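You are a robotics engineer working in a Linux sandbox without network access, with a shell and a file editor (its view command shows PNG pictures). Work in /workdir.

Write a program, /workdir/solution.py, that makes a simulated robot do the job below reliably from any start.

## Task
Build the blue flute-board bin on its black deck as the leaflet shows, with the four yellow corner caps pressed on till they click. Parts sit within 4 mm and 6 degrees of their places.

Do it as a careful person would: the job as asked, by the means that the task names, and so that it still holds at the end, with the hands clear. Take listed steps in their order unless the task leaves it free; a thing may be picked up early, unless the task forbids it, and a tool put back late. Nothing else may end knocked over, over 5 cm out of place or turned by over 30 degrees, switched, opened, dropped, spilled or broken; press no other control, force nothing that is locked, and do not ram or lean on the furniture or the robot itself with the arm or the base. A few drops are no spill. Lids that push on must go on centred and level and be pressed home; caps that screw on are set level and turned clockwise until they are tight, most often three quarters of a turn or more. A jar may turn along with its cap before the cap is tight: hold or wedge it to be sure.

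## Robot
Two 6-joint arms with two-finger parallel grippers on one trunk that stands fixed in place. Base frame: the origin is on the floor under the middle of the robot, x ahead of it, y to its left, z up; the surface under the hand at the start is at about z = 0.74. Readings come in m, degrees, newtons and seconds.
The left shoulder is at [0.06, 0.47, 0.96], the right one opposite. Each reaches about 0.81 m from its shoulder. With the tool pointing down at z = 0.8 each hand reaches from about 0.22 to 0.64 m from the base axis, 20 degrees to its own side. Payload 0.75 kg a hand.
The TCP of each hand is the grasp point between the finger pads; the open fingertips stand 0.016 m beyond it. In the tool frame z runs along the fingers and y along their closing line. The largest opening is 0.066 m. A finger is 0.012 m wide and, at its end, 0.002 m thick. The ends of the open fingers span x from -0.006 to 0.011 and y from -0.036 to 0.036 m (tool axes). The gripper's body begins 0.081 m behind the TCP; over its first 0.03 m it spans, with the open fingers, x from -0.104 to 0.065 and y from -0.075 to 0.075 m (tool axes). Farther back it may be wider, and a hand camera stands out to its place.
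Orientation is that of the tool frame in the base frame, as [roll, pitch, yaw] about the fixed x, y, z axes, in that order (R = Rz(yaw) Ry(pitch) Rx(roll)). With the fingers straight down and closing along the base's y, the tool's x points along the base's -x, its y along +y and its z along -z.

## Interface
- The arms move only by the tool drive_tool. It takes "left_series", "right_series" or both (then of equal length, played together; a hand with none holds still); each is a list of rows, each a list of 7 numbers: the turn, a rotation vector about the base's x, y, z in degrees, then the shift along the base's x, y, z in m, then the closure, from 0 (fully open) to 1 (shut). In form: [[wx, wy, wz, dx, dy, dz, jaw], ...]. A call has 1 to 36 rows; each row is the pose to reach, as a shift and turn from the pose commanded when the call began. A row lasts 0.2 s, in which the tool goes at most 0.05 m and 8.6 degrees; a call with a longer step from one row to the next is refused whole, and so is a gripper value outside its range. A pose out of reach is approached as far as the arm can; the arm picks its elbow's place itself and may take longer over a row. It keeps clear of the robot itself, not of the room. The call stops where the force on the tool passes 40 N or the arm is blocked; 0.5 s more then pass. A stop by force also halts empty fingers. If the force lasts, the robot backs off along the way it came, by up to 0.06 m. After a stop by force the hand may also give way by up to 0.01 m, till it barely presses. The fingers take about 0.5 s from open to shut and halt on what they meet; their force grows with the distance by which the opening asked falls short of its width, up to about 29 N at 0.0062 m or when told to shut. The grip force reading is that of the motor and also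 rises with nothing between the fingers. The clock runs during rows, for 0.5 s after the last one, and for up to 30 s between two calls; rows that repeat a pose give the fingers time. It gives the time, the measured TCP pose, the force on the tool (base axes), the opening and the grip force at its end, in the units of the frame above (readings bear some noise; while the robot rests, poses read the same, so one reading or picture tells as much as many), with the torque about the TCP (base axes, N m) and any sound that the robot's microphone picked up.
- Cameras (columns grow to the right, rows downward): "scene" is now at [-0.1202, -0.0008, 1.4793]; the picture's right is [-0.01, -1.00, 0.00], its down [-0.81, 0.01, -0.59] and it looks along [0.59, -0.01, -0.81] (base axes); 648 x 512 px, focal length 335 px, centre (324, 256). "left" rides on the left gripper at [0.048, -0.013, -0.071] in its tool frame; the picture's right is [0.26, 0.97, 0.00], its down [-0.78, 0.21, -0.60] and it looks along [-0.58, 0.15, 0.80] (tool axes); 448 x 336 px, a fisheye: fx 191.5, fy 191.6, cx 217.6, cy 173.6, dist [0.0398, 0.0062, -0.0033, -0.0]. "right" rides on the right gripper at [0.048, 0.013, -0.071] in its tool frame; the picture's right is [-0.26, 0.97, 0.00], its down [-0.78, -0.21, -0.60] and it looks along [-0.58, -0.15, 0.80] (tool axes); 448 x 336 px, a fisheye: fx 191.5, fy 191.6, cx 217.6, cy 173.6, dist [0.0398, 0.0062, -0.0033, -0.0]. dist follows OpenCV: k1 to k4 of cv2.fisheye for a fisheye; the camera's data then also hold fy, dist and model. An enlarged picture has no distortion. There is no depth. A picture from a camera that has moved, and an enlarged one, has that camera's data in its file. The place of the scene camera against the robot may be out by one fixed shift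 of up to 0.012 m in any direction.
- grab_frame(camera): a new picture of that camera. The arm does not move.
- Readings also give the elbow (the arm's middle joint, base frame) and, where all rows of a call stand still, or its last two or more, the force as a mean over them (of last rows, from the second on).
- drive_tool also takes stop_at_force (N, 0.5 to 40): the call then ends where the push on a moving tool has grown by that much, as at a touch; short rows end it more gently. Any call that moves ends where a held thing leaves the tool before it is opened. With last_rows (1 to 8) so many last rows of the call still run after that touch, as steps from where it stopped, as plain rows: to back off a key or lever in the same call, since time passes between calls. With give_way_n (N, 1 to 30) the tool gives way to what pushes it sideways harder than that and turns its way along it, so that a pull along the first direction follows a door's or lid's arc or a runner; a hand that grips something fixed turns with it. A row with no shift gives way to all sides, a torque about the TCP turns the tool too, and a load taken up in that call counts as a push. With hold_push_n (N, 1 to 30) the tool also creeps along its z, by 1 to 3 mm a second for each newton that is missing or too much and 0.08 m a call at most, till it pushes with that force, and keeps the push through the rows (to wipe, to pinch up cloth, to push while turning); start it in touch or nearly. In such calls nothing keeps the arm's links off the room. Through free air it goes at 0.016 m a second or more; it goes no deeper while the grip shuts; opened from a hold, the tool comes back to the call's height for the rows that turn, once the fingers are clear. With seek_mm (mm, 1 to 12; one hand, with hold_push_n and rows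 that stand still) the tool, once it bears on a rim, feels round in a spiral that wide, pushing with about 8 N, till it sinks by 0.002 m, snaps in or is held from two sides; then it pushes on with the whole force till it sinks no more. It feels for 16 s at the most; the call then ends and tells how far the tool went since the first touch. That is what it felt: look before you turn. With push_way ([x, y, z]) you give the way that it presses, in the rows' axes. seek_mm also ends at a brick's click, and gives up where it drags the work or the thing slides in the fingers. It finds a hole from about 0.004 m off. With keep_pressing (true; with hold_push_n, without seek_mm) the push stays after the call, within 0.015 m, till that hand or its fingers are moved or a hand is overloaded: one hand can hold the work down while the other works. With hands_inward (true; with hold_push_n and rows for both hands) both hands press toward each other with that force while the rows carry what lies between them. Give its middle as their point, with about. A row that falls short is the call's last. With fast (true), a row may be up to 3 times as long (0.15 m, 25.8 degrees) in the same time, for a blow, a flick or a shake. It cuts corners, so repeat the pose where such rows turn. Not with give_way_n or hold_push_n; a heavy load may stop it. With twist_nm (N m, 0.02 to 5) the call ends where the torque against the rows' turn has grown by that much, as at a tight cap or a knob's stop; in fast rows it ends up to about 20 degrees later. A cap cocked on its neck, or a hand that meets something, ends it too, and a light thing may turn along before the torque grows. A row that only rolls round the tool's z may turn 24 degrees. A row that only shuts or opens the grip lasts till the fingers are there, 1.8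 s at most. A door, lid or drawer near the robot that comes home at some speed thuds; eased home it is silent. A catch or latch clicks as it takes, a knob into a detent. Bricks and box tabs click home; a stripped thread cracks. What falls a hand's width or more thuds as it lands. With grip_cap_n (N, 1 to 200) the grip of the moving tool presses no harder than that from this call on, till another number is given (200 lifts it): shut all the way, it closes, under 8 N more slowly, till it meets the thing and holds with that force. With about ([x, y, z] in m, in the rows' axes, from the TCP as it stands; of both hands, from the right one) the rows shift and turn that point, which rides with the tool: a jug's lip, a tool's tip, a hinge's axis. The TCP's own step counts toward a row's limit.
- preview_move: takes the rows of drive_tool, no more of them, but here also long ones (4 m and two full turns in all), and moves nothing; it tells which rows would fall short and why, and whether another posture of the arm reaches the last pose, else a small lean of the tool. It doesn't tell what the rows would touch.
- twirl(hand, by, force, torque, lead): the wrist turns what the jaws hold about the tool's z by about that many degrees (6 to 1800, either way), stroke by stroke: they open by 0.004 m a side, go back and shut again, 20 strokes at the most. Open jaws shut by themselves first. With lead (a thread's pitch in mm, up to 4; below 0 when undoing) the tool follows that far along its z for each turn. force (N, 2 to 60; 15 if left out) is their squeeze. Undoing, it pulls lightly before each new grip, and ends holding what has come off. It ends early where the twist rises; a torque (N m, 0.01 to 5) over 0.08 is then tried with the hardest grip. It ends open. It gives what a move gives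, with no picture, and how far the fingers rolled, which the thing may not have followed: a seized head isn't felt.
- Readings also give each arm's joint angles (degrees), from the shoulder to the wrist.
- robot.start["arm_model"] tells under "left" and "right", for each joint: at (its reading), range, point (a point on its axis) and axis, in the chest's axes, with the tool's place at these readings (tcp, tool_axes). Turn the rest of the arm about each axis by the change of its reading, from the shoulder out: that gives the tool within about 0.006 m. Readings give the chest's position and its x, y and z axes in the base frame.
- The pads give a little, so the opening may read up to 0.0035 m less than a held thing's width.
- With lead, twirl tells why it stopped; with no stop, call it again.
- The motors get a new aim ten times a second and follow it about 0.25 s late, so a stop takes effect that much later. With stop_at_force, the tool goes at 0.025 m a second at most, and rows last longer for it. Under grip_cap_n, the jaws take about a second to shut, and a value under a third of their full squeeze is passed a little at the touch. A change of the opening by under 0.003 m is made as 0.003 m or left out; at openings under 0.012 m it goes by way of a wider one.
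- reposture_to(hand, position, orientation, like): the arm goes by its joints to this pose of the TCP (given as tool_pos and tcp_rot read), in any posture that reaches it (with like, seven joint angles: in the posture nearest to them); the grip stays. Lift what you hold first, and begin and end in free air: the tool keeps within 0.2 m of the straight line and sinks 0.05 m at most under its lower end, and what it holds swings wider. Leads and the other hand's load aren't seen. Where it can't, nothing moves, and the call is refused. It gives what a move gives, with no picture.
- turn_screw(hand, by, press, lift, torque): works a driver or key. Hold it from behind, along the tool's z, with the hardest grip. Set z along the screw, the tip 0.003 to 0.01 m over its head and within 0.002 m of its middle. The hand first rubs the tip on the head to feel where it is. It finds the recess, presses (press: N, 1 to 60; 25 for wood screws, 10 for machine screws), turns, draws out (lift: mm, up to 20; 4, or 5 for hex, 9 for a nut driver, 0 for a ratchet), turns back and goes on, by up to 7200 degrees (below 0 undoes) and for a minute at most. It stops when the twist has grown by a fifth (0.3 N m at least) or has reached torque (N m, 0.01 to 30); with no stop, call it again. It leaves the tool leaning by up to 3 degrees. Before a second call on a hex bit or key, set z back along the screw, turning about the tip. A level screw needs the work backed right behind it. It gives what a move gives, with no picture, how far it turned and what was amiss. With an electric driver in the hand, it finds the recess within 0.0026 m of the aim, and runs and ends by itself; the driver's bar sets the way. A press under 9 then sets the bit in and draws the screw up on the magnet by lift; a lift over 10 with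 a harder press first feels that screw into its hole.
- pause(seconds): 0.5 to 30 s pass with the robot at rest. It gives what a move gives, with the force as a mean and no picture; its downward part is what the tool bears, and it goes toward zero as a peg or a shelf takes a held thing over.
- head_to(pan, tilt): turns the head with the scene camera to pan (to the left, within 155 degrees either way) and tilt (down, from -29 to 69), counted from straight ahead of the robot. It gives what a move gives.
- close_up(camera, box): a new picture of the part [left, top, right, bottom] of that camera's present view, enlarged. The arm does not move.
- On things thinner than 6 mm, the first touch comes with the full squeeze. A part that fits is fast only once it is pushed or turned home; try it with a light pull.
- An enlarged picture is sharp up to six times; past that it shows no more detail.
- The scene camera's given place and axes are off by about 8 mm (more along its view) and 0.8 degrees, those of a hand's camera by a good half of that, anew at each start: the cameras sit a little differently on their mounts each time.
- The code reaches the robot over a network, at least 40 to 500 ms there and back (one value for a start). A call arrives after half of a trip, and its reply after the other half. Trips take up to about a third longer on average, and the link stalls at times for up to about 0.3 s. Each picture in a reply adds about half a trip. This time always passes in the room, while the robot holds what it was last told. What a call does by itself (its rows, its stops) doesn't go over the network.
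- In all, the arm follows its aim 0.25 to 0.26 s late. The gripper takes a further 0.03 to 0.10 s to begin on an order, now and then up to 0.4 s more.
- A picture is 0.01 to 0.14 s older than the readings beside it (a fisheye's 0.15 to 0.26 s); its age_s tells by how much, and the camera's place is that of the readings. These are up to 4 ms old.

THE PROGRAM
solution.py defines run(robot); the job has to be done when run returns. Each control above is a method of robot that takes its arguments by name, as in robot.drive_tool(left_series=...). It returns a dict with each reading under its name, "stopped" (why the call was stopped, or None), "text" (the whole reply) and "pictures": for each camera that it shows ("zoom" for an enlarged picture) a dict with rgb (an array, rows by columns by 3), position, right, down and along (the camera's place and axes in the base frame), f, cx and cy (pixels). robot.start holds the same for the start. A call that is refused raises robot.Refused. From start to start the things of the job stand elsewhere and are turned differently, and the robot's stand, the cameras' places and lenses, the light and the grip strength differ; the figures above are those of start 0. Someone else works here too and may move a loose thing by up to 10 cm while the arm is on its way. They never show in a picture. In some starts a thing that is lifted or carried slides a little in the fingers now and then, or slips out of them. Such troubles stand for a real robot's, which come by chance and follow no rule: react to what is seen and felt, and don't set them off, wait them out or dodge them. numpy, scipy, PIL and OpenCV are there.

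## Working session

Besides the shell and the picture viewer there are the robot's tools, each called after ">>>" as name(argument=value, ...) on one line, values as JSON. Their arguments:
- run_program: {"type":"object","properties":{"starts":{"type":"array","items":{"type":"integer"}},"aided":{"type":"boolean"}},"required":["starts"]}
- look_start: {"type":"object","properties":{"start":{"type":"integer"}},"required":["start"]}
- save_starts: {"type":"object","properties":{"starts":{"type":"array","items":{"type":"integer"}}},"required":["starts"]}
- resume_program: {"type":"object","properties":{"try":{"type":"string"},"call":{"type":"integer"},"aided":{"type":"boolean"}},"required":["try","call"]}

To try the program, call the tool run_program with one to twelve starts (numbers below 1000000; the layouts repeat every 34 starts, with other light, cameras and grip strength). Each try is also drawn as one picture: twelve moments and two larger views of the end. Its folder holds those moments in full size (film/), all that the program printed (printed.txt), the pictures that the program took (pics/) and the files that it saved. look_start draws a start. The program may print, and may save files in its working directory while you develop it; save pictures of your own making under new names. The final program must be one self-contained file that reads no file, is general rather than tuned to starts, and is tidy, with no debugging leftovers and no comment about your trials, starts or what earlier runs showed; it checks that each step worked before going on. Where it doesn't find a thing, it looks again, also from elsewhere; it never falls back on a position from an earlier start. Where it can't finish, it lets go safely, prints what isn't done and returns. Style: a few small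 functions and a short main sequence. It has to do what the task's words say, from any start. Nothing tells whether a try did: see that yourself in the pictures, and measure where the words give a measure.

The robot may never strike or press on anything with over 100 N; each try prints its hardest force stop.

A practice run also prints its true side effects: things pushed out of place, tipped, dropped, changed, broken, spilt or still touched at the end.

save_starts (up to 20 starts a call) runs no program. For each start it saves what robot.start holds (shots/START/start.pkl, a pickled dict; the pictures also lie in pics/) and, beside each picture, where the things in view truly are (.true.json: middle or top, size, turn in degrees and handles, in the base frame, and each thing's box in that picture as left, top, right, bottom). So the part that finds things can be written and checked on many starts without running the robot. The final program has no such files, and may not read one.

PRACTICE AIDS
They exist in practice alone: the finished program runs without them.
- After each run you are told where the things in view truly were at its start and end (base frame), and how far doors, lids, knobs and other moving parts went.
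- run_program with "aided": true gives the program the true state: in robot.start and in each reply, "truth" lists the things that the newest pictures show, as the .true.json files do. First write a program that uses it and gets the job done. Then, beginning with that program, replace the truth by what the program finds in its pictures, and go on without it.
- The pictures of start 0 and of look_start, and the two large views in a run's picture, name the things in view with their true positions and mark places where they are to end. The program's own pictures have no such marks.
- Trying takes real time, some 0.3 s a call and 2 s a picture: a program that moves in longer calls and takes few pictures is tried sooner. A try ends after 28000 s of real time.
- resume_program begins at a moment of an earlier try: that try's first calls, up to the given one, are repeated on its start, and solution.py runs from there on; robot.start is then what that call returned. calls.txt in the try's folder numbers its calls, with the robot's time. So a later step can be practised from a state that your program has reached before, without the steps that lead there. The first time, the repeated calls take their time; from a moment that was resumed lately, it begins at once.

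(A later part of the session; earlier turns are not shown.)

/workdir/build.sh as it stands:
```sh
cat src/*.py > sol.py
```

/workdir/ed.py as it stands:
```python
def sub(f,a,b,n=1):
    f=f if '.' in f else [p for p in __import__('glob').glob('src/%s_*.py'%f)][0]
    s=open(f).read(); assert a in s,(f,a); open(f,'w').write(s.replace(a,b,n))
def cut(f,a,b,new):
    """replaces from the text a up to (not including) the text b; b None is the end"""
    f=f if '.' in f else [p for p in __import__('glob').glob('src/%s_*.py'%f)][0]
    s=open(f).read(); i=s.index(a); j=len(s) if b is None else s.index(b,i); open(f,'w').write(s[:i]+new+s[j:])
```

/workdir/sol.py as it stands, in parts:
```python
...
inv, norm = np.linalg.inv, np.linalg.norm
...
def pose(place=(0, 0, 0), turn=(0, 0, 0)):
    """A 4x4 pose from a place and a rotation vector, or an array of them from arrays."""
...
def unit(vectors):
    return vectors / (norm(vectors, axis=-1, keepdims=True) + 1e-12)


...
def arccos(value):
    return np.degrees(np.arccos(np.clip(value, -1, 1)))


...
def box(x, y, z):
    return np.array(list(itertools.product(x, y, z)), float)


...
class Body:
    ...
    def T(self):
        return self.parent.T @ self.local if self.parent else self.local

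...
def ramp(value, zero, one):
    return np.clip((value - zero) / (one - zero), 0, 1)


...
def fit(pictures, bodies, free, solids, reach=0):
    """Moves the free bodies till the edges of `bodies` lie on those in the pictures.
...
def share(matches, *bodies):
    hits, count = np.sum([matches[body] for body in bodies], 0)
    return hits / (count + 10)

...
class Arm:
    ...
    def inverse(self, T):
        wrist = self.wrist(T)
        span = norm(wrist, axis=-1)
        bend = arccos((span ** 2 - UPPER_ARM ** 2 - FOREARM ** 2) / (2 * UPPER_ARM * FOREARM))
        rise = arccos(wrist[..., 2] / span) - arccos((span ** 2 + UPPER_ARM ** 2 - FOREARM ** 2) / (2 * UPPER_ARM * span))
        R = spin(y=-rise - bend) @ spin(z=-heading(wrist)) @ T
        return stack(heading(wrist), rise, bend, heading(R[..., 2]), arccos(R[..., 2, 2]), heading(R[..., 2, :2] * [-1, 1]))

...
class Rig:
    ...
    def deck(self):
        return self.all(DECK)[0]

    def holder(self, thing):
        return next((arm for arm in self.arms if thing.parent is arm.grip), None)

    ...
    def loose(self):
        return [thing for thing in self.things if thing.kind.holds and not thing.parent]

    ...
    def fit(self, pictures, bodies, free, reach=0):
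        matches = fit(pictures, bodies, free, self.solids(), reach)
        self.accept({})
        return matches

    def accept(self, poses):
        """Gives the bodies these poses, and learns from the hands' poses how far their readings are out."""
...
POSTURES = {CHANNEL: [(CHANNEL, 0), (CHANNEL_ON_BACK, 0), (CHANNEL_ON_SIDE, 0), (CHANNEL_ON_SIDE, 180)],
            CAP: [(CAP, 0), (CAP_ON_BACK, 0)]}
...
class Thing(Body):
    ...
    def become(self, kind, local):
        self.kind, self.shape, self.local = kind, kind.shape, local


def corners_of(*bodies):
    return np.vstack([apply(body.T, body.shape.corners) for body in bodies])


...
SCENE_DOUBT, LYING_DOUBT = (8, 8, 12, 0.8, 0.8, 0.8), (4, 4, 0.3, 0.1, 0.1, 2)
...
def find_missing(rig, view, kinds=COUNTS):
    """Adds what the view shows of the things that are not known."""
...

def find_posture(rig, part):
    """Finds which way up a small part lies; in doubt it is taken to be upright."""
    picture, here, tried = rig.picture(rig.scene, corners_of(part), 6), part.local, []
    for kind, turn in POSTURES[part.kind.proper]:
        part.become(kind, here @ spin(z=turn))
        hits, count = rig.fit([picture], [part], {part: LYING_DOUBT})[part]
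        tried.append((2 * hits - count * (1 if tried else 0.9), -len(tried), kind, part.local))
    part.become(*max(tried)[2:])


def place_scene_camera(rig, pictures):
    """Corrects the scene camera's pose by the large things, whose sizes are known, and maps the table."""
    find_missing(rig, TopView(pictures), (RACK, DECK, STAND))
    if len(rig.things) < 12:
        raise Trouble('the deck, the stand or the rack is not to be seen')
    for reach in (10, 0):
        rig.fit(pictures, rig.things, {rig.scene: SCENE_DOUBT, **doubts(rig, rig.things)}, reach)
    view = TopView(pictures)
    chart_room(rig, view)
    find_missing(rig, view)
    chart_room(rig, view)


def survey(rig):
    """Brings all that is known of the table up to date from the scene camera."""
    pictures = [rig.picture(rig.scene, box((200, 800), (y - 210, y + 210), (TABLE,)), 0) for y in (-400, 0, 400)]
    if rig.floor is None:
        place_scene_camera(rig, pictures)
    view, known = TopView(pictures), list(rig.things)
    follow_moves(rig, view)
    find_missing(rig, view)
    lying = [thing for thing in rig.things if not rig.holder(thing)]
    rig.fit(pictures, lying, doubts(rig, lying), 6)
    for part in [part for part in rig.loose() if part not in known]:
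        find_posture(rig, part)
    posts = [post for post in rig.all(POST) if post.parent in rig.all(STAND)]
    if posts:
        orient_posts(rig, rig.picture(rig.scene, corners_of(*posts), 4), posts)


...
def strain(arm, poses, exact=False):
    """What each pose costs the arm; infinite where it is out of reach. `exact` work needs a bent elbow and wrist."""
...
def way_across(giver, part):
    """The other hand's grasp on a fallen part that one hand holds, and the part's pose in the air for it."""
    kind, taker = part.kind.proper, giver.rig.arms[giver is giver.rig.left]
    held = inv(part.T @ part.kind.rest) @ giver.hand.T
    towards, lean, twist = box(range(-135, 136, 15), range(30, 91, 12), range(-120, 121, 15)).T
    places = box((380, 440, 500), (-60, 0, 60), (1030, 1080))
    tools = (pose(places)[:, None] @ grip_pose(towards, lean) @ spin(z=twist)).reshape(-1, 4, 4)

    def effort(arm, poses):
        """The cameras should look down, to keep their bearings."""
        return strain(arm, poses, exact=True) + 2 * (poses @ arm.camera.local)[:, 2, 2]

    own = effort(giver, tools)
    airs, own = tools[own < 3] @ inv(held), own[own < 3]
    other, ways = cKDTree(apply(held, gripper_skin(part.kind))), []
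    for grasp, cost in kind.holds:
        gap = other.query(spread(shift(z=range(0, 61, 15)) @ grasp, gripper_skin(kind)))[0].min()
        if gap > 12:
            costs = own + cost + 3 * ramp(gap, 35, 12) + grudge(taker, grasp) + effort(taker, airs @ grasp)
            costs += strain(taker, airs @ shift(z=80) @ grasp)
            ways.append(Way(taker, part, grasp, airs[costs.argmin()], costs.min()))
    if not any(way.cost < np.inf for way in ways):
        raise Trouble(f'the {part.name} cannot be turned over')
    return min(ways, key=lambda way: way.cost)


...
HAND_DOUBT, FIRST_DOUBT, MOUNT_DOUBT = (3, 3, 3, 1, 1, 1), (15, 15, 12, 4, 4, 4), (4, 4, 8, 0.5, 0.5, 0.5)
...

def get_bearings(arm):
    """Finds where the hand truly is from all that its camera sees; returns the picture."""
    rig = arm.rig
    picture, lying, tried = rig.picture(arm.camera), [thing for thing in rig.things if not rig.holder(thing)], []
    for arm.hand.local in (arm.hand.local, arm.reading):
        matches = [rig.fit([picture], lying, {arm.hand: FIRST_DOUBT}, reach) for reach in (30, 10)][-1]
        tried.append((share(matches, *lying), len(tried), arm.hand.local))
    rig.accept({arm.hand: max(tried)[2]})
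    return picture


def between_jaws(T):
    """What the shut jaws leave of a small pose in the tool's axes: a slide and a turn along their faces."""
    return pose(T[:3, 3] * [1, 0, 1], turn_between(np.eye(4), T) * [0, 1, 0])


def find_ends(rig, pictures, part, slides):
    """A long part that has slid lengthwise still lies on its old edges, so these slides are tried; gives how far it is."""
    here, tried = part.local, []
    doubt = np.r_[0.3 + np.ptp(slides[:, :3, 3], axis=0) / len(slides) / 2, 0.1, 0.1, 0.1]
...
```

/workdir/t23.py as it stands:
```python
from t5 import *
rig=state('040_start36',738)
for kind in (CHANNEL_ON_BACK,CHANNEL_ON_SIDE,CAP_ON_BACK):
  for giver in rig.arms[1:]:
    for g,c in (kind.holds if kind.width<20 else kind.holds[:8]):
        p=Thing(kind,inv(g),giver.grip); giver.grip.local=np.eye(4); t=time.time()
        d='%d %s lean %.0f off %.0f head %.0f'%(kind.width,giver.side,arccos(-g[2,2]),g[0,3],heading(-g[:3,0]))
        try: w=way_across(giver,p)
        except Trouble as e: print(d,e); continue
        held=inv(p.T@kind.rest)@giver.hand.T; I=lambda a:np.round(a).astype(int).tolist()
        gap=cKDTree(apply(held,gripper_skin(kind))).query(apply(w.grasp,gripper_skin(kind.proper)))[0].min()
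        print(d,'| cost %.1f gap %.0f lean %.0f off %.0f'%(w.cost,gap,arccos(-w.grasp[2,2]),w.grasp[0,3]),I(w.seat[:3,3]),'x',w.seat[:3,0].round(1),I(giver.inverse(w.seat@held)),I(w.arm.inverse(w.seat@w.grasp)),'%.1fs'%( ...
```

View /workdir/v/m.png

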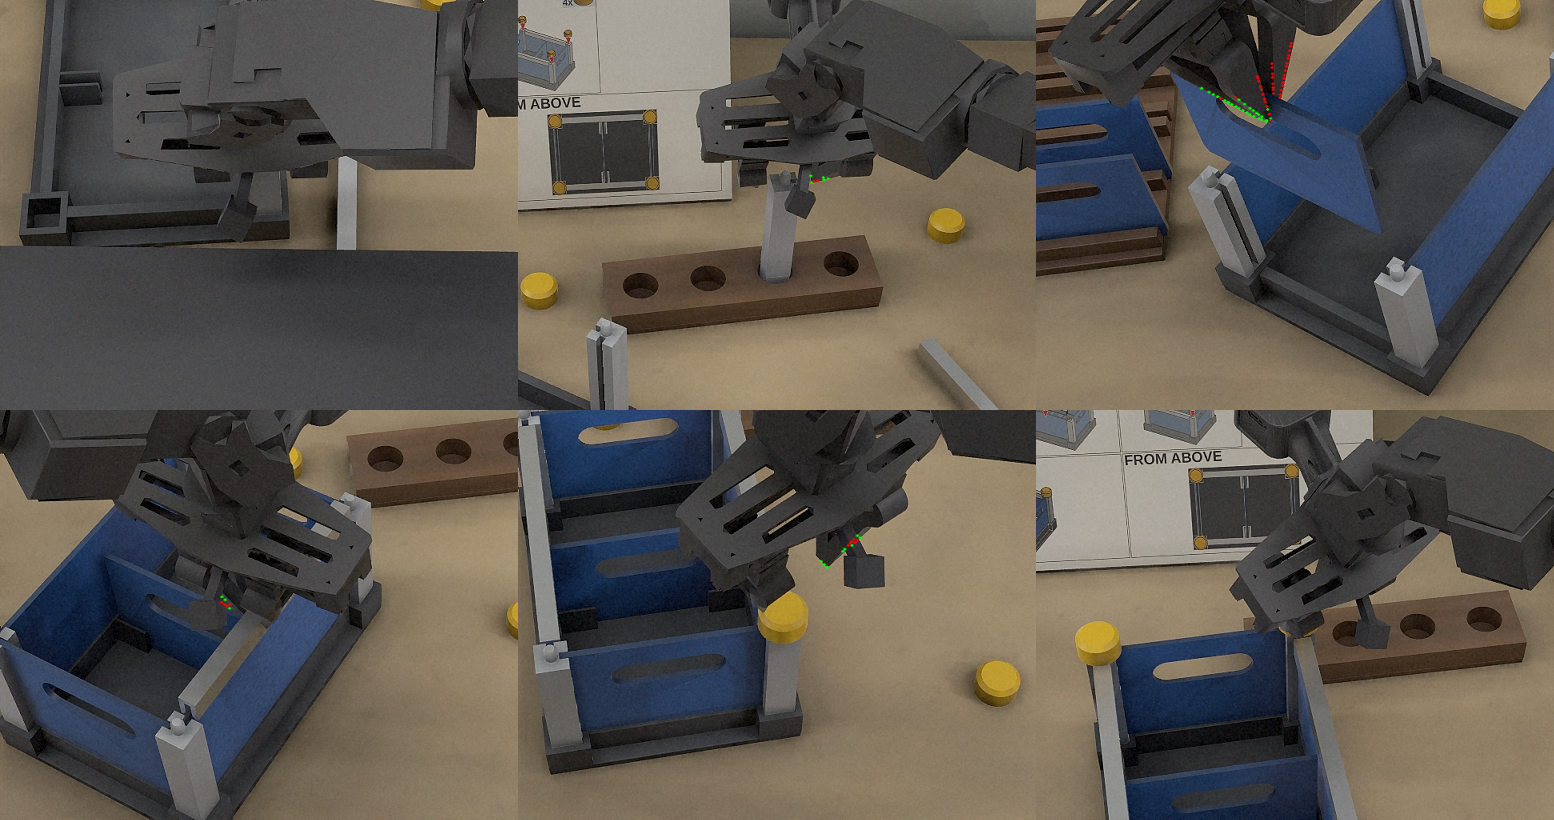

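```bash
cd /workdir; python3 - <<'E'
from ed import *
cut('h','def get_bearings','def between_jaws','''def get_bearings(arm):
    """Finds where the hand truly is from all that its camera sees; returns that picture.

    The readings of a hand that leans far over are farther out, so the scene camera looks at its fingers as well.
    """
    rig, starts, tried = arm.rig, [arm.hand.local, arm.reading], []
    pictures, bodies = [rig.picture(arm.camera)], [thing for thing in rig.things if not rig.holder(thing)]
    if arm.hand.T[2, 2] > -0.6:
        pictures.append(rig.picture(rig.scene, corners_of(*arm.fingers), 20))
        bodies += arm.fingers
        starts += list(arm.reading @ pose(turn=5 * np.vstack([np.eye(3), -np.eye(3)])))
    for arm.hand.local in starts:
        matches = [rig.fit(pictures, bodies, {arm.hand: FIRST_DOUBT}, reach) for reach in (30, 10)][-1]
        tried.append((share(matches, *bodies), len(tried), arm.hand.local))
    rig.accept({arm.hand: max(tried)[2]})
    return pictures[0]


''')
sub('g','''        """The cameras should look down, to keep their bearings."""
        return strain(arm, poses, exact=True) + 2 * (poses @ arm.camera.local)[:, 2, 2]
''','''        """The camera should face the deck, to keep its bearings."""
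        eyes = poses @ arm.camera.local
        aside = arccos((unit(arm.rig.deck.T[:3, 3] - eyes[:, :3, 3]) * eyes[:, :3, 2]).sum(1))
        return strain(arm, poses, exact=True) + 6 * ramp(aside, 20, 80)
''')
sub('g',"tools[own < 3] @ inv(held), own[own < 3]","tools[own < 6] @ inv(held), own[own < 6]")
cut('f','def find_posture','def place_scene_camera','''def find_posture(rig, part):
    """Finds which way up a small part lies; in doubt it is taken to be upright."""
    picture, here, tried = rig.picture(rig.scene, corners_of(part), 10), part.local, []
    for (kind, turn), aside in itertools.product(POSTURES[part.kind.proper], box((0, -12, 12), (0, -8, 8), (0,))):
        part.become(kind, here @ pose(aside, (0, 0, turn)))
        hits, count = rig.fit([picture], [part], {part: LYING_DOUBT})[part]
        tried.append((2 * hits - count * (0.9 if kind is kind.proper else 1), -len(tried), kind, part.local))
    part.become(*max(tried)[2:])


''')
sub('f',"""    for part in [part for part in rig.loose() if part not in known]:
        find_posture(rig, part)
""","")
sub('f',"""    find_missing(rig, view)
    lying =""","""    find_missing(rig, view)
    for part in [part for part in rig.loose() if part not in known]:
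        find_posture(rig, part)
    lying =""")
sub('t23.py',"I(w.arm.inverse(w.seat@w.grasp)),","I(w.arm.inverse(w.seat@w.grasp)),[int(arccos(unit(rig.deck.T[:3,3]-e[:3,3])@e[:3,2])) for e in (w.seat@held@giver.camera.local,w.seat@w.grasp@w.arm.camera.local)],")
sub('t23.py',"kind.holds[:8]","kind.holds[:5]")
E
sh build.sh; python3 t23.py | sed 's/, /,/g' | grep -v "head 180.*\]$XX" | cut -c1-190
```

```text
12 right lean 20 off -41 head -0 | cost 8.3 gap 34 lean 20 off 9 [393,-27,1008] x [ 0.4  0.7 -0.5] [31,52,52,75,100,13] [-74,42,79,96,63,119] [27,38] 0.4s
12 right lean 10 off -39 head -0 | cost 9.8 gap 34 lean 20 off 9 [396,-29,1011] x [ 0.5  0.7 -0.5] [30,56,55,85,104,9] [-72,36,83,95,51,127] [36,38] 0.4s
12 right lean 30 off -43 head -0 | cost 6.8 gap 34 lean 20 off 9 [390,-27,1004] x [ 0.3  0.7 -0.6] [32,50,49,64,98,16] [-76,48,72,94,73,113] [18,36] 0.4s
12 right lean 40 off -45 head -0 | cost 5.8 gap 36 lean 10 off 11 [383,-25,1003] x [ 0.2  0.8 -0.6] [32,50,49,64,98,16] [-77,48,73,94,74,112] [18,35] 0.3s
16 right lean 20 off -41 head -0 | cost 6.9 gap 26 lean 10 off 34 [365,93,1004] x [-0.5  0.8 -0.3] [63,39,55,-16,47,-65] [-28,30,79,-52,82,45] [50,38] 0.2s
16 right lean 10 off -39 head -0 | cost 7.4 gap 41 lean 30 off 38 [357,96,1028] x [-0.5  0.8  0.3] [55,39,55,18,48,-73] [-28,28,75,-54,88,10] [63,28] 0.2s
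16 right lean 30 off -43 head -0 | cost 6.0 gap 41 lean 15 off 15 [388,25,992] x [-0.   0.8 -0.6] [69,33,70,-55,53,-41] [-33,40,69,-63,72,-99] [34,24] 0.2s
16 right lean 40 off -45 head -0 | cost 4.7 gap 33 lean 0 off 12 [442,21,988] x [-0.2  0.6 -0.7] [57,37,58,-24,49,-83] [-32,49,52,-56,76,-112] [30,17] 0.3s
30 right lean 10 off 1 head -0 | cost 7.8 gap 15 lean 48 off -3 [380,64,1078] x [ 0.8 -0.4 -0.5] [53,33,61,29,38,83] [-29,24,87,-80,66,-79] [28,27] 0.6s
30 right lean 0 off 2 head -0 | cost 7.7 gap 27 lean 48 off -0 [438,63,1029] x [ 0.9 -0.4 -0.2] [48,42,55,37,38,58] [-24,50,59,-79,88,-83] [43,26] 0.6s
30 right lean 20 off -1 head -0 | cost 7.4 gap 18 lean 30 off -1 [377,-57,1029] x [ 0.4  0.7 -0.5] [31,52,52,75,100,13] [-71,34,73,66,41,94] [27,32] 0.6s
30 right lean 30 off -3 head -0 | cost 6.7 gap 18 lean 20 off -1 [377,-56,1029] x [ 0.2  0.8 -0.5] [31,52,52,75,100,13] [-75,38,70,73,51,84] [27,33] 0.6s
30 right lean 40 off -5 head -0 | cost 6.2 gap 17 lean 20 off -1 [376,5,1028] x [ 0.1  0.9 -0.5] [36,61,36,77,97,21] [-74,32,76,67,58,85] [35,21] 0.6s
```

```bash
cd /workdir; ls; ls v | head -50; cat v/STOP; wc -l src/*.py sol.py; cat solution.py; cat res.sh build.sh lg.sh
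```

```text
__pycache__
an1.py
an2.py
an3.py
an4.py
an5.py
an6.py
an7.py
bench.py
build.sh
cal1.py
cal2.py
cal3.py
collect.py
dbg.py
dev.py
dimfit.py
e1.py
ed.py
ex1.py
ex2.py
exp1.py
kin0.py
lay.py
lg.sh
meas.py
mont.py
off.py
ov.py
pics
plot.py
rackfit.py
res.sh
runs
sh1.py
shk.py
shots
sl.py
sl2.py
sol.py
solution.py
src
st.py
standfit.py
start0
t1.py
t10.py
t11.py
t12.py
t13.py
t14.py
t15.py
t16.py
t17.py
t18.py
t19.py
t2.py
t20.py
t21.py
t22.py
t23.py
t24.py
t3.py
t4.py
t5.py
t6.py
t7.py
t8.py
t9.py
topview.py
trace_run.py
v
vis0.py
xp.py
STOP
Ts.pkl
a.png
a.txt
an1.npy
b.png
b.txt
b_0.py
b_1.py
b_2.py
b_3.py
b_prev.py
bench_runs.txt
m.png
m1.png
o1.txt
o2.txt
ref
ref0
rig0.pkl
rig1.pkl
rig12.pkl
rig16.pkl
rig17.pkl
rig18.pkl
rig19.pkl
rig3.pkl
rig5.pkl
rig6.pkl
rig8.pkl
rig9.pkl
sol_024.py
sol_new.py
src_017
src_034
src_040
t3_new.txt
t3_old.txt
2
   213 src/a_geometry.py
   209 src/b_vision.py
   236 src/c_arms.py
    82 src/d_parts.py
    36 src/e_maps.py
   177 src/f_survey.py
   222 src/g_planning.py
   281 src/h_handling.py
    93 src/i_main.py
  1549 sol.py
  3098 total
import sys
sys.path.insert(0,'/workdir')
import trace_run
def run(robot): trace_run.run(robot,resume=('040_start36',738))
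#!/bin/sh
if [ -n "$1" ]; then printf "import sys\nsys.path.insert(0,'/workdir')\nimport trace_run\ndef run(robot): trace_run.run(robot,resume=('$1',$2))\n" > solution.py
else printf "import sys\nsys.path.insert(0,'/workdir')\nfrom trace_run import run\n" > solution.py; fi
cat src/*.py > sol.py
#!/bin/sh
# lg.sh run from to [f]: log lines between calls; f keeps the fits
awk -F'[][ ]' -v a=$2 -v b=$3 '$2>=a && $2<=b' runs/$1*/log.txt | { [ -n "$4" ] && cat || grep -v 'fit#'; } | sed 's/^\[\([0-9]*\) [0-9]*s\] */\1 /; s/, / /g' | cut -c1-${W:-170}
```

```bash
cd /workdir; cat src/a_geometry.py src/b_vision.py
```

```text
"""Builds the flute-board bin. Lengths are in millimetres and angles in degrees throughout."""
import itertools
from collections import namedtuple
from contextlib import suppress

import cv2
import numpy as np
from scipy.ndimage import maximum_filter1d
from scipy.sparse import csr_matrix
from scipy.sparse.csgraph import dijkstra
from scipy.spatial import ConvexHull, cKDTree
from scipy.spatial.transform import Rotation

inv, norm = np.linalg.inv, np.linalg.norm
TABLE = 740.0


class Trouble(Exception):
    """A step has not worked."""


# ---------------------------------------------------------------- poses

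def stack(*values):
    return np.stack(np.broadcast_arrays(*values), -1).astype(float)


def pose(place=(0, 0, 0), turn=(0, 0, 0)):
    """A 4x4 pose from a place and a rotation vector, or an array of them from arrays."""
    place, turn = np.broadcast_arrays(place, np.radians(turn))
    T = np.zeros((*place.shape[:-1], 4, 4))
    T[..., :3, :3] = Rotation.from_rotvec(turn.reshape(-1, 3).copy()).as_matrix().reshape(*turn.shape, 3)
    T[..., :3, 3], T[..., 3, 3] = place, 1
    return T


def shift(x=0.0, y=0.0, z=0.0):
    return pose(stack(x, y, z))


def spin(x=0.0, y=0.0, z=0.0):
    return pose(turn=stack(x, y, z))


def apply(T, points):
    return np.asarray(points, float) @ T[:3, :3].T + T[:3, 3]


def unit(vectors):
    return vectors / (norm(vectors, axis=-1, keepdims=True) + 1e-12)


def turn_between(A, B):
    """The rotation vector, in the base's axes, that takes pose A to pose B."""
    return Rotation.from_matrix(B[:3, :3] @ A[:3, :3].T).as_rotvec(degrees=True)


def heading(vector):
    return np.degrees(np.arctan2(vector[..., 1], vector[..., 0]))


def arccos(value):
    return np.degrees(np.arccos(np.clip(value, -1, 1)))


def placed(T, place):
    """The pose T, moved to another place."""
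    T = T.copy()
    T[..., :3, 3] = place
    return T


def on_table(x, y, yaw):
    return pose(stack(x, y, TABLE), stack(0, 0, yaw))


# ---------------------------------------------------------------- shapes

def box(x, y, z):
    return np.array(list(itertools.product(x, y, z)), float)


def lathe(profile, sides=20):
    angles = np.arange(sides) * 2 * np.pi / sides
    return np.array([[r * np.cos(a), r * np.sin(a), z] for r, z in profile for a in angles])


class Shape:
    """A union of convex pieces: `coloured` ones, `plain` ones that show only edges, and `bulk` that only hides things."""

    def __init__(self, coloured=(), plain=(), bulk=(), step=1.5):
        hulls = [ConvexHull(p) for p in [*coloured, *plain, *bulk]]
        self.planes = [np.unique(h.equations.round(6), axis=0) for h in hulls]
        self.pieces, self.coloured = [h.points for h in hulls], coloured
        self.corners = np.vstack(self.pieces)
        self.middle = (self.corners.min(0) + self.corners.max(0)) / 2
        self.radius = norm(self.corners - self.middle, axis=1).max()
        rows = np.array([[*row, k] for k in range(len(hulls) - len(bulk)) for row in self.edge_samples(hulls[k], step)])
        rows = rows.reshape(-1, 14)
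        for k, planes in enumerate(self.planes):
            for a, b in ((6, 9), (9, 6)):
                beside = rows[:, :3] + 0.2 * rows[:, a:a + 3] - 0.1 * rows[:, b:b + 3]
                rows = rows[((beside @ planes[:, :3].T + planes[:, 3]).max(1) > 0) | (rows[:, 13] == k)]
        self.points, self.tangents, self.face1, self.face2 = (rows[:, k:k + 3] for k in (0, 3, 6, 9))
        self.spacing, self.has_colour = rows[:, 12], rows[:, 13] < len(coloured)

    @staticmethod
    def edge_samples(hull, step):
        normals = hull.equations[:, :3]
        for i, j in np.ndindex(hull.neighbors.shape):
            other = hull.neighbors[i, j]
            if other > i and normals[i] @ normals[other] < 0.9999:
                a, b = hull.points[np.delete(hull.simplices[i], j)]
                count = max(1, round(norm(b - a) / step))
                for t in (np.arange(count) + 0.5) / count:
                    yield [*(a + (b - a) * t), *unit(b - a), *normals[i], *normals[other], norm(b - a) / count]

    def hides(self, eye, points):
        """Which of the points the shape hides from the eye."""
        rays = points - eye
        length = norm(rays, axis=1)
        along = np.clip(rays @ (self.middle - eye) / length ** 2, 0, 1)
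        near = np.flatnonzero(norm(eye + rays * along[:, None] - self.middle, axis=1) < self.radius)
        hidden = np.zeros(len(points), bool)
        for planes in self.planes if len(near) else ():
            slope = planes[:, :3] @ rays[near].T + 1e-9
            cut = -(planes[:, :3] @ eye + planes[:, 3] + 0.05)[:, None] / slope
            enter, leave = np.where(slope < 0, cut, 0).max(0), np.where(slope > 0, cut, 1).min(0)
            hidden[near] |= enter < np.minimum(leave, 1 - 0.3 / length[near])
        return hidden

    def skin(self, step):
        """Points spread over the faces."""
        points = box(*(np.linspace(a, b, int((b - a) / step) + 2) for a, b in zip(self.corners.min(0), self.corners.max(0))))
        depth = np.min([(points @ planes[:, :3].T + planes[:, 3]).max(1) for planes in self.planes], 0)
        return np.vstack([self.corners, points[(depth < 0.5) & (depth > -step)]])


def deck_shape():
    pieces = [box((-114.5, 114.5), (-84.5, 84.5), (0, 5.3))]
    for s in (1, -1):
        pieces += [box((-89.9, 89.9), (66.15 * s, 73.85 * s), (0, 27.5)),
                   box((96.15 * s, 103.85 * s), (-59.9, 59.9), (0, 27.5))]
    for sx, sy, s in itertools.product((1, -1), repeat=3):
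        rim = ((-14.5, 14.5), (10.1 * s, 14.5 * s))
        pieces += [box(*sides, (0, 28)) + [100 * sx, 70 * sy, 0] for sides in (rim, rim[::-1])]
    clips = [box((3.6 * sx, 5.2 * sx), (39.4 * sy, 66.2 * sy), (0, 26)) for sx in (1, -1) for sy in (1, -1)]
    return Shape(pieces + clips)


def post_shape():
    """The grooves face +x and +y."""
    shaft = (22, 112)
    return Shape([box((-10, 4.7), (-10, 4.7), shaft), box((-10, 10), (-10, -2.35), shaft),
                  box((-10, -2.35), (-10, 10), shaft), box((2.35, 10), (2.35, 10), shaft),
                  box((-9.75, 9.75), (-9.75, 9.75), (0, 22)), lathe([(3.9, 112), (3.9, 118), (2.8, 121)])], step=1)


def wall_shape(length, height):
    end = length / 2
    return Shape([np.vstack([box((-end, end), (-2, 2), (3, height)), box((3 - end, end - 3), (-2, 2), (0,))])])


def channel_shape(rest=np.eye(4)):
    """Its sides mirror what is round it, so only the pieces that lie on top count as coloured."""
    legs = [box((-89, 89), (2.3 * s, 6 * s), (3, 15)) for s in (1, -1)]
    feet = [np.vstack([box((-89, 89), (2.3 * s, 6 * s), (3,)), box((-89, 89), (4.3 * s, 6 * s), (0,))]) for s in (1, -1)]
    pieces = [apply(rest, piece) for piece in (box((-89, 89), (-6, 6), (14, 16)), *legs, *feet)]
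    return Shape([p for p in pieces if p[:, 2].min() > 8], [p for p in pieces if p[:, 2].min() <= 8])


def cap_shape(rest=np.eye(4)):
    return Shape([apply(rest, lathe([(15, 0), (15, 13), (12, 16)], 32))], step=1)


def rack_shape():
    ribs = [box((-59.7, 59.7), (y + 3 * s, y + 11.5 * s), (0, 22)) for y in range(-100, 101, 50) for s in (1, -1)]
    return Shape([box((-59.7, 59.7), (-117, 117), (0, 7)), *ribs])


def finger_shape(side):
    tip = np.vstack([box((-2.4, 7.4), (0.1, 1.8), (16.2,)), box((-19.1, 16.6), (4.75, 22.3), (-30,))])
    root = np.vstack([box((-19.5, 18), (4.5, 23), (-29,)), box((-27, 29), (4, 28), (-40, -54))])
    slide = box((-27, 22), (4, 28), (-54, -70))
    return Shape([tip * [1, side, 1]], bulk=[root * [1, side, 1], slide * [1, side, 1]], step=1)


FINGERS = [finger_shape(1), finger_shape(-1)]
GRIPPER = Shape(bulk=[box((-40, 28), (-78, 78), (-97, -68)), box((-45, 30), (-30, 30), (-215, -97)),
                      box((-128, -45), (-25, 25), (-136, -90))])
HAND_CAMERA = Shape(bulk=[box((-12, 12), (-12, 12), (-22, 0))])
PLATFORM = Shape(bulk=[box((-300, 160), (-620, 620), (810, 850))])
LINK = Shape(bulk=[box((-38, 38), (-38, 38), (-25, 325))])


class Body:
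    """Something with a pose, which may ride on another body."""

    def __init__(self, name, shape=None, colour=None, local=None, parent=None):
        self.name, self.shape, self.colour, self.parent = name, shape, colour, parent
        self.local = np.eye(4) if local is None else local

    @property
    def T(self):
        return self.parent.T @ self.local if self.parent else self.local

    def ride_on(self, parent):
        self.local = inv(parent.T) @ self.T if parent else self.T
        self.parent = parent

    def rides_on(self, other):
        return self is other or (self.parent is not None and self.parent.rides_on(other))



# ---------------------------------------------------------------- fitting shapes to pictures

ALIKE = ('black', 'grey', 'finger'), ('blue',), ('yellow',), ('brown',)
TABLE_COLOUR = np.array([180.0, 148.0, 104.0])


def ramp(value, zero, one):
    return np.clip((value - zero) / (one - zero), 0, 1)


def colour_masks(rgb):
    """How much each pixel of a picture, balanced on the table's colour, looks like each colour, from 0 to 1."""
    red, green, blue = cv2.split(cv2.GaussianBlur(rgb.astype(np.float32), (0, 0), 1) + 6)
    warmth, redness = np.log(red / blue), np.log(red / green)
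    glare = ramp(np.log(green / blue), 0.48, 0.62) * ramp(green, 160, 190)  # yellow whose red is overexposed
    neutral = ramp(warmth, 0.4, 0.25) * ramp(warmth, -0.5, -0.3)
    wood = ramp(warmth, 0.35, 0.47) * ramp(warmth, 1.15, 0.95) * (1 - glare)
    dark_wood = ramp(redness, 0.21, 0.27) * ramp(green, 110, 90)
    return {'black': neutral * ramp(green, 130, 100), 'grey': neutral * ramp(green, 45, 65),
            'blue': ramp(warmth, -0.2, -0.5), 'yellow': np.maximum(ramp(warmth, 0.95, 1.3), glare),
            'finger': ramp(cv2.max(red, blue), 76, 51), 'brown': wood * dark_wood,
            'table': wood * (1 - dark_wood) * ramp(green, 55, 75) * ramp(redness, 0.34, 0.28)}


class Camera(Body):
    def __init__(self, name, first, parent=None):
        axes = np.array([first['right'], first['down'], first['along']]).T
        super().__init__(name, local=pose(first['position'] * 1000, Rotation.from_matrix(axes).as_rotvec(degrees=True)))
        self.ride_on(parent)
        self.first = Picture(self, first)
        pixels = self.first.project(box(range(300, 640, 10), range(-500, 500, 10), (TABLE,)))
        colours = sample(self.first.rgb, pixels[None, self.first.shows(pixels)])[0].astype(float) + 6
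        warm = colours[colours[:, 0] > 1.25 * colours[:, 2]]
        self.gains = TABLE_COLOUR / np.median(warm if len(warm) > 50 else [TABLE_COLOUR], axis=0)


class Picture:
    def __init__(self, camera, data):
        self.camera, self.rgb, self.dist = camera, data['rgb'], data.get('dist')
        self.focal = np.array([data['f'], data.get('fy', data['f'])])
        self.centre = np.array([data['cx'], data['cy']]) - 0.5
        self.size = np.array(self.rgb.shape[1::-1])
        self.tones = cv2.GaussianBlur(10 * np.sqrt(self.rgb.astype(np.float32) + 4), (0, 0), 0.7)
        self.masks = {}

    def project(self, points):
        q = apply(inv(self.camera.T), points)
        if self.dist is None:
            return q[..., :2] / np.maximum(q[..., 2:], 1) * self.focal + self.centre
        angle = np.arctan2(norm(q[..., :2], axis=-1, keepdims=True), q[..., 2:])
        return unit(q[..., :2]) * angle * np.polyval([*self.dist[::-1], 1], angle ** 2) * self.focal + self.centre

    def shows(self, pixels):
        inside = ((pixels > 4) & (pixels < self.size - 5)).all(-1)
        return inside if self.dist is None else inside & (norm(pixels - self.centre, axis=-1) < 0.47 * self.size[0])

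    def mask(self, colour):
        self.masks = self.masks or colour_masks(self.rgb * self.camera.gains)
        return self.masks[colour]


def sample(image, pixels, how=cv2.INTER_LINEAR):
    pixels = pixels.astype(np.float32)
    return cv2.remap(image, pixels[..., 0], pixels[..., 1], how, borderMode=cv2.BORDER_REPLICATE)


def hidden_by(bodies, eye, points):
    hidden = np.zeros(len(points), bool)
    for body in bodies:
        back = inv(body.T)
        hidden[~hidden] = body.shape.hides(apply(back, eye), apply(back, points[~hidden]))
    return hidden


class Edges:
    """The edge samples of some bodies that a picture should show; with `outline`, only those against another colour."""

    def __init__(self, picture, bodies, solids, outline=False):
        self.picture, self.bodies = picture, bodies
        eye = picture.camera.T[:3, 3]
        rows = [self.facing(body, eye, outline) for body in bodies]
        owner = np.concatenate([np.full(len(r), k) for k, r in enumerate(rows)])
        points, tangents, outward = np.concatenate(rows).transpose(1, 0, 2)
        keep = ~hidden_by(solids, eye, points)
        for alike in ALIKE if outline else ():
            mine = keep & np.array([body.colour in alike for body in bodies])[owner]
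            behind = eye + 4 * (points[mine] + 2 * outward[mine] - eye)
            keep[mine] = ~hidden_by([s for s in solids if s.colour in alike], eye, behind)
        pixels, keep = picture.project(points), np.flatnonzero(keep)
        keep = keep[np.unique(pixels[keep] // 4 @ [1, 1000], return_index=True)[1]]  # edges that coincide count once
        self.owner, self.points, self.pixels = owner[keep], points[keep], pixels[keep]
        self.along = unit(self.drift(tangents[keep]))
        self.normals = self.along[:, ::-1] * [1, -1]
        scale = (self.drift(outward[keep]) * self.normals).sum(1)
        self.normals, self.scale = self.normals * np.sign(scale)[:, None], abs(scale)

    def facing(self, body, eye, outline):
        """Places, directions and outward normals of the samples on the body's near side, some pixels apart."""
        shape, T = body.shape, body.T
        sight = apply(inv(T), eye) - shape.points
        front1, front2 = (sight * shape.face1).sum(1) > 0, (sight * shape.face2).sum(1) > 0
        crease = front1 & ((shape.face1 * shape.face2).sum(1) < 0.9)
        pixels = self.picture.project(apply(T, shape.points))
        spacing = norm(self.picture.project(apply(T, shape.points + shape.tangents)) - pixels, axis=1) * shape.spacing
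        sparse = np.arange(len(pixels)) * 0.618034 % 1 < spacing / 5
        outward = unit(np.cross(sight, shape.tangents))
        outward *= np.sign((outward * (shape.face1 + shape.face2)).sum(1))[:, None]
        rows = np.stack([apply(T, shape.points), shape.tangents @ T[:3, :3].T, outward @ T[:3, :3].T], 1)
        wanted = (front1 ^ front2) & shape.has_colour if outline else (front1 ^ front2) | crease
        return rows[wanted & sparse & self.picture.shows(pixels)]

    def drift(self, directions):
        """Pixels moved for each millimetre."""
        return (self.picture.project(self.points + 0.01 * directions) - self.pixels) * 100

    def across(self, offsets):
        return self.pixels[:, None] + self.normals[:, None] * offsets[..., None]

    def colouring(self, spots):
        values = np.zeros(spots.shape[:2])
        for k in np.unique(self.owner):
            values[self.owner == k] = sample(self.picture.mask(self.bodies[k].colour), spots[self.owner == k])
        return values

    def colour_ends(self, reach):
        """Pixel offsets, up to `reach` millimetres away, at which each body's colour ends, and how clearly."""
        offsets = np.clip(reach * self.scale / 24, 0.5, 4)[:, None] * np.arange(-28, 29)
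        total = np.cumsum(self.colouring(self.across(offsets)), 1)
        drop = (2 * total[:, 4:-4] - total[:, :-8] - total[:, 8:]) / 4
        found, strength = peaks(drop, (offsets[:, 4:-4] + offsets[:, 5:-3]) / 2)
        return found, ramp(strength, 0.2, 0.6)

    def contrasts(self, reach):
        """Pixel offsets, up to `reach` millimetres away, at which the picture has an edge, and how clearly."""
        count = int(np.clip(2 * reach * np.median(self.scale), 8, 40))
        step = np.clip(reach * self.scale / count, 0.5, 3)[:, None]
        offsets = step * np.arange(-count, count + 1)
        spots = self.across(offsets)
        profile = sum(sample(self.picture.tones, spots + k * self.along[:, None], cv2.INTER_CUBIC) for k in (-2, 0, 2)) / 3
        found, strength = peaks(norm(profile[:, 2:] - profile[:, :-2], axis=2), offsets[:, 1:-1])
        return found, ramp(strength / np.tanh(0.8 * step), 4, 16) * (0.5 + 0.5 * self.colouring(self.across(found - 2)))

    def slopes(self, free):
        """How the samples move across their edges with the six pose numbers of each free body."""
        slope = np.stack([(self.drift(axis) * self.normals).sum(1) for axis in np.eye(3)], 1)
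        columns = []
        for body in free:
            T = body.T
            sign = np.array([b.rides_on(body) for b in self.bodies], float) - self.picture.camera.rides_on(body)
            push = slope * sign[self.owner, None]
            columns += [push @ T[:3, :3], np.radians(np.cross(self.points - T[:3, 3], push)) @ T[:3, :3]]
        return np.hstack(columns)


def peaks(values, offsets):
    """The offsets and heights of the four best peaks in each row."""
    crest = values * (values >= maximum_filter1d(values, 7))
    best = np.argsort(-crest[:, 1:-1] * (1.3 - abs(np.linspace(-1, 1, values.shape[1] - 2))))[:, :4] + 1
    before, top, after = (np.take_along_axis(values, best + k, 1) for k in (-1, 0, 1))
    fraction = np.clip((before - after) / np.minimum(before - 2 * top + after, -1e-6) / 2, -0.5, 0.5)
    return offsets[:, :1] + (best + fraction) * np.diff(offsets[:, :2]), np.take_along_axis(crest, best, 1)


def best_match(slopes, found, strength, blurs, now, starts):
    """Robust least squares from several starts, in units of the doubts; the best result and each sample's match."""
    x = starts
    for blur in blurs:
        misses = found - ((x - now) @ slopes.T)[..., None]
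        match = strength / (1 + (misses / blur[..., None]) ** 2) ** 2
        pick = match.argmax(2)[..., None]
        miss, match = (np.take_along_axis(a, pick, 2)[..., 0] for a in (misses, match))
        best = (match.sum(1) - (x ** 2).sum(1)).argmax()
        weighted = slopes.T * (match / blur ** 2 / 4)[:, None]
        x = x + np.linalg.solve(weighted @ slopes + np.eye(len(now)), weighted @ miss[..., None] - x[..., None])[..., 0]
    return x[best], (abs(miss[best]) < 0.8) & (match[best] > 0.08)


def fit(pictures, bodies, free, solids, reach=0):
    """Moves the free bodies till the edges of `bodies` lie on those in the pictures.

    `free` gives each one's doubt as six numbers (three shifts, three turns, in its own axes). With a `reach`,
    colours that far off are sought first. Returns for each body how many of its edge samples match, of how many.
    """
    first, doubts = [body.local for body in free], np.concatenate(list(free.values())).astype(float)
    x, hits, owner, random = np.zeros(len(doubts)), np.zeros(0), np.zeros(0), np.random.default_rng(0)
    by_colour = [(True, reach * part, 12) for part in (1, 0.6, 0.3) if reach]
    for outline, span, count in by_colour + [(False, 9, 16), (False, 9, 24), (False, 3, 12), (False, 0, 1)]:
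        views = [edges for edges in (Edges(p, bodies, solids, outline) for p in pictures) if len(edges.owner)]
        if not views:
            continue
        columns = [(e.slopes(free) * doubts, e.scale, e.owner, *(e.colour_ends(span) if outline else e.contrasts(span)))
                   for e in views]
        slopes, scale, owner, found, strength = (np.concatenate(column) for column in zip(*columns))
        widths = span * scale * np.linspace(1 if outline else 0.15, 1, count)[:, None]
        blurs = [np.hypot(part * widths, 2 if outline else 0.8) for part in (0.6, 0.4, 0.25, 0.12, 0.06, 0, 0)]
        coarse = slopes / (25 * scale[:, None] + 10)
        looseness = np.linalg.cholesky(inv(coarse.T @ coarse + np.eye(len(x))))
        starts = x + random.normal(size=(count, len(x))) @ looseness.T * np.linspace(0, 1.5, count)[:, None]
        x, hits = best_match(slopes, found, strength, blurs[:5] if outline else blurs, x, starts)
        for body, local, change in zip(free, first, (x * doubts).reshape(-1, 6)):
            body.local = local @ pose(change[:3], change[3:])
    return {body: (hits[owner == k].sum(), (owner == k).sum()) for k, body in enumerate(bodies)}


def share(matches, *bodies):
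    hits, count = np.sum([matches[body] for body in bodies], 0)
    return hits / (count + 10)
```

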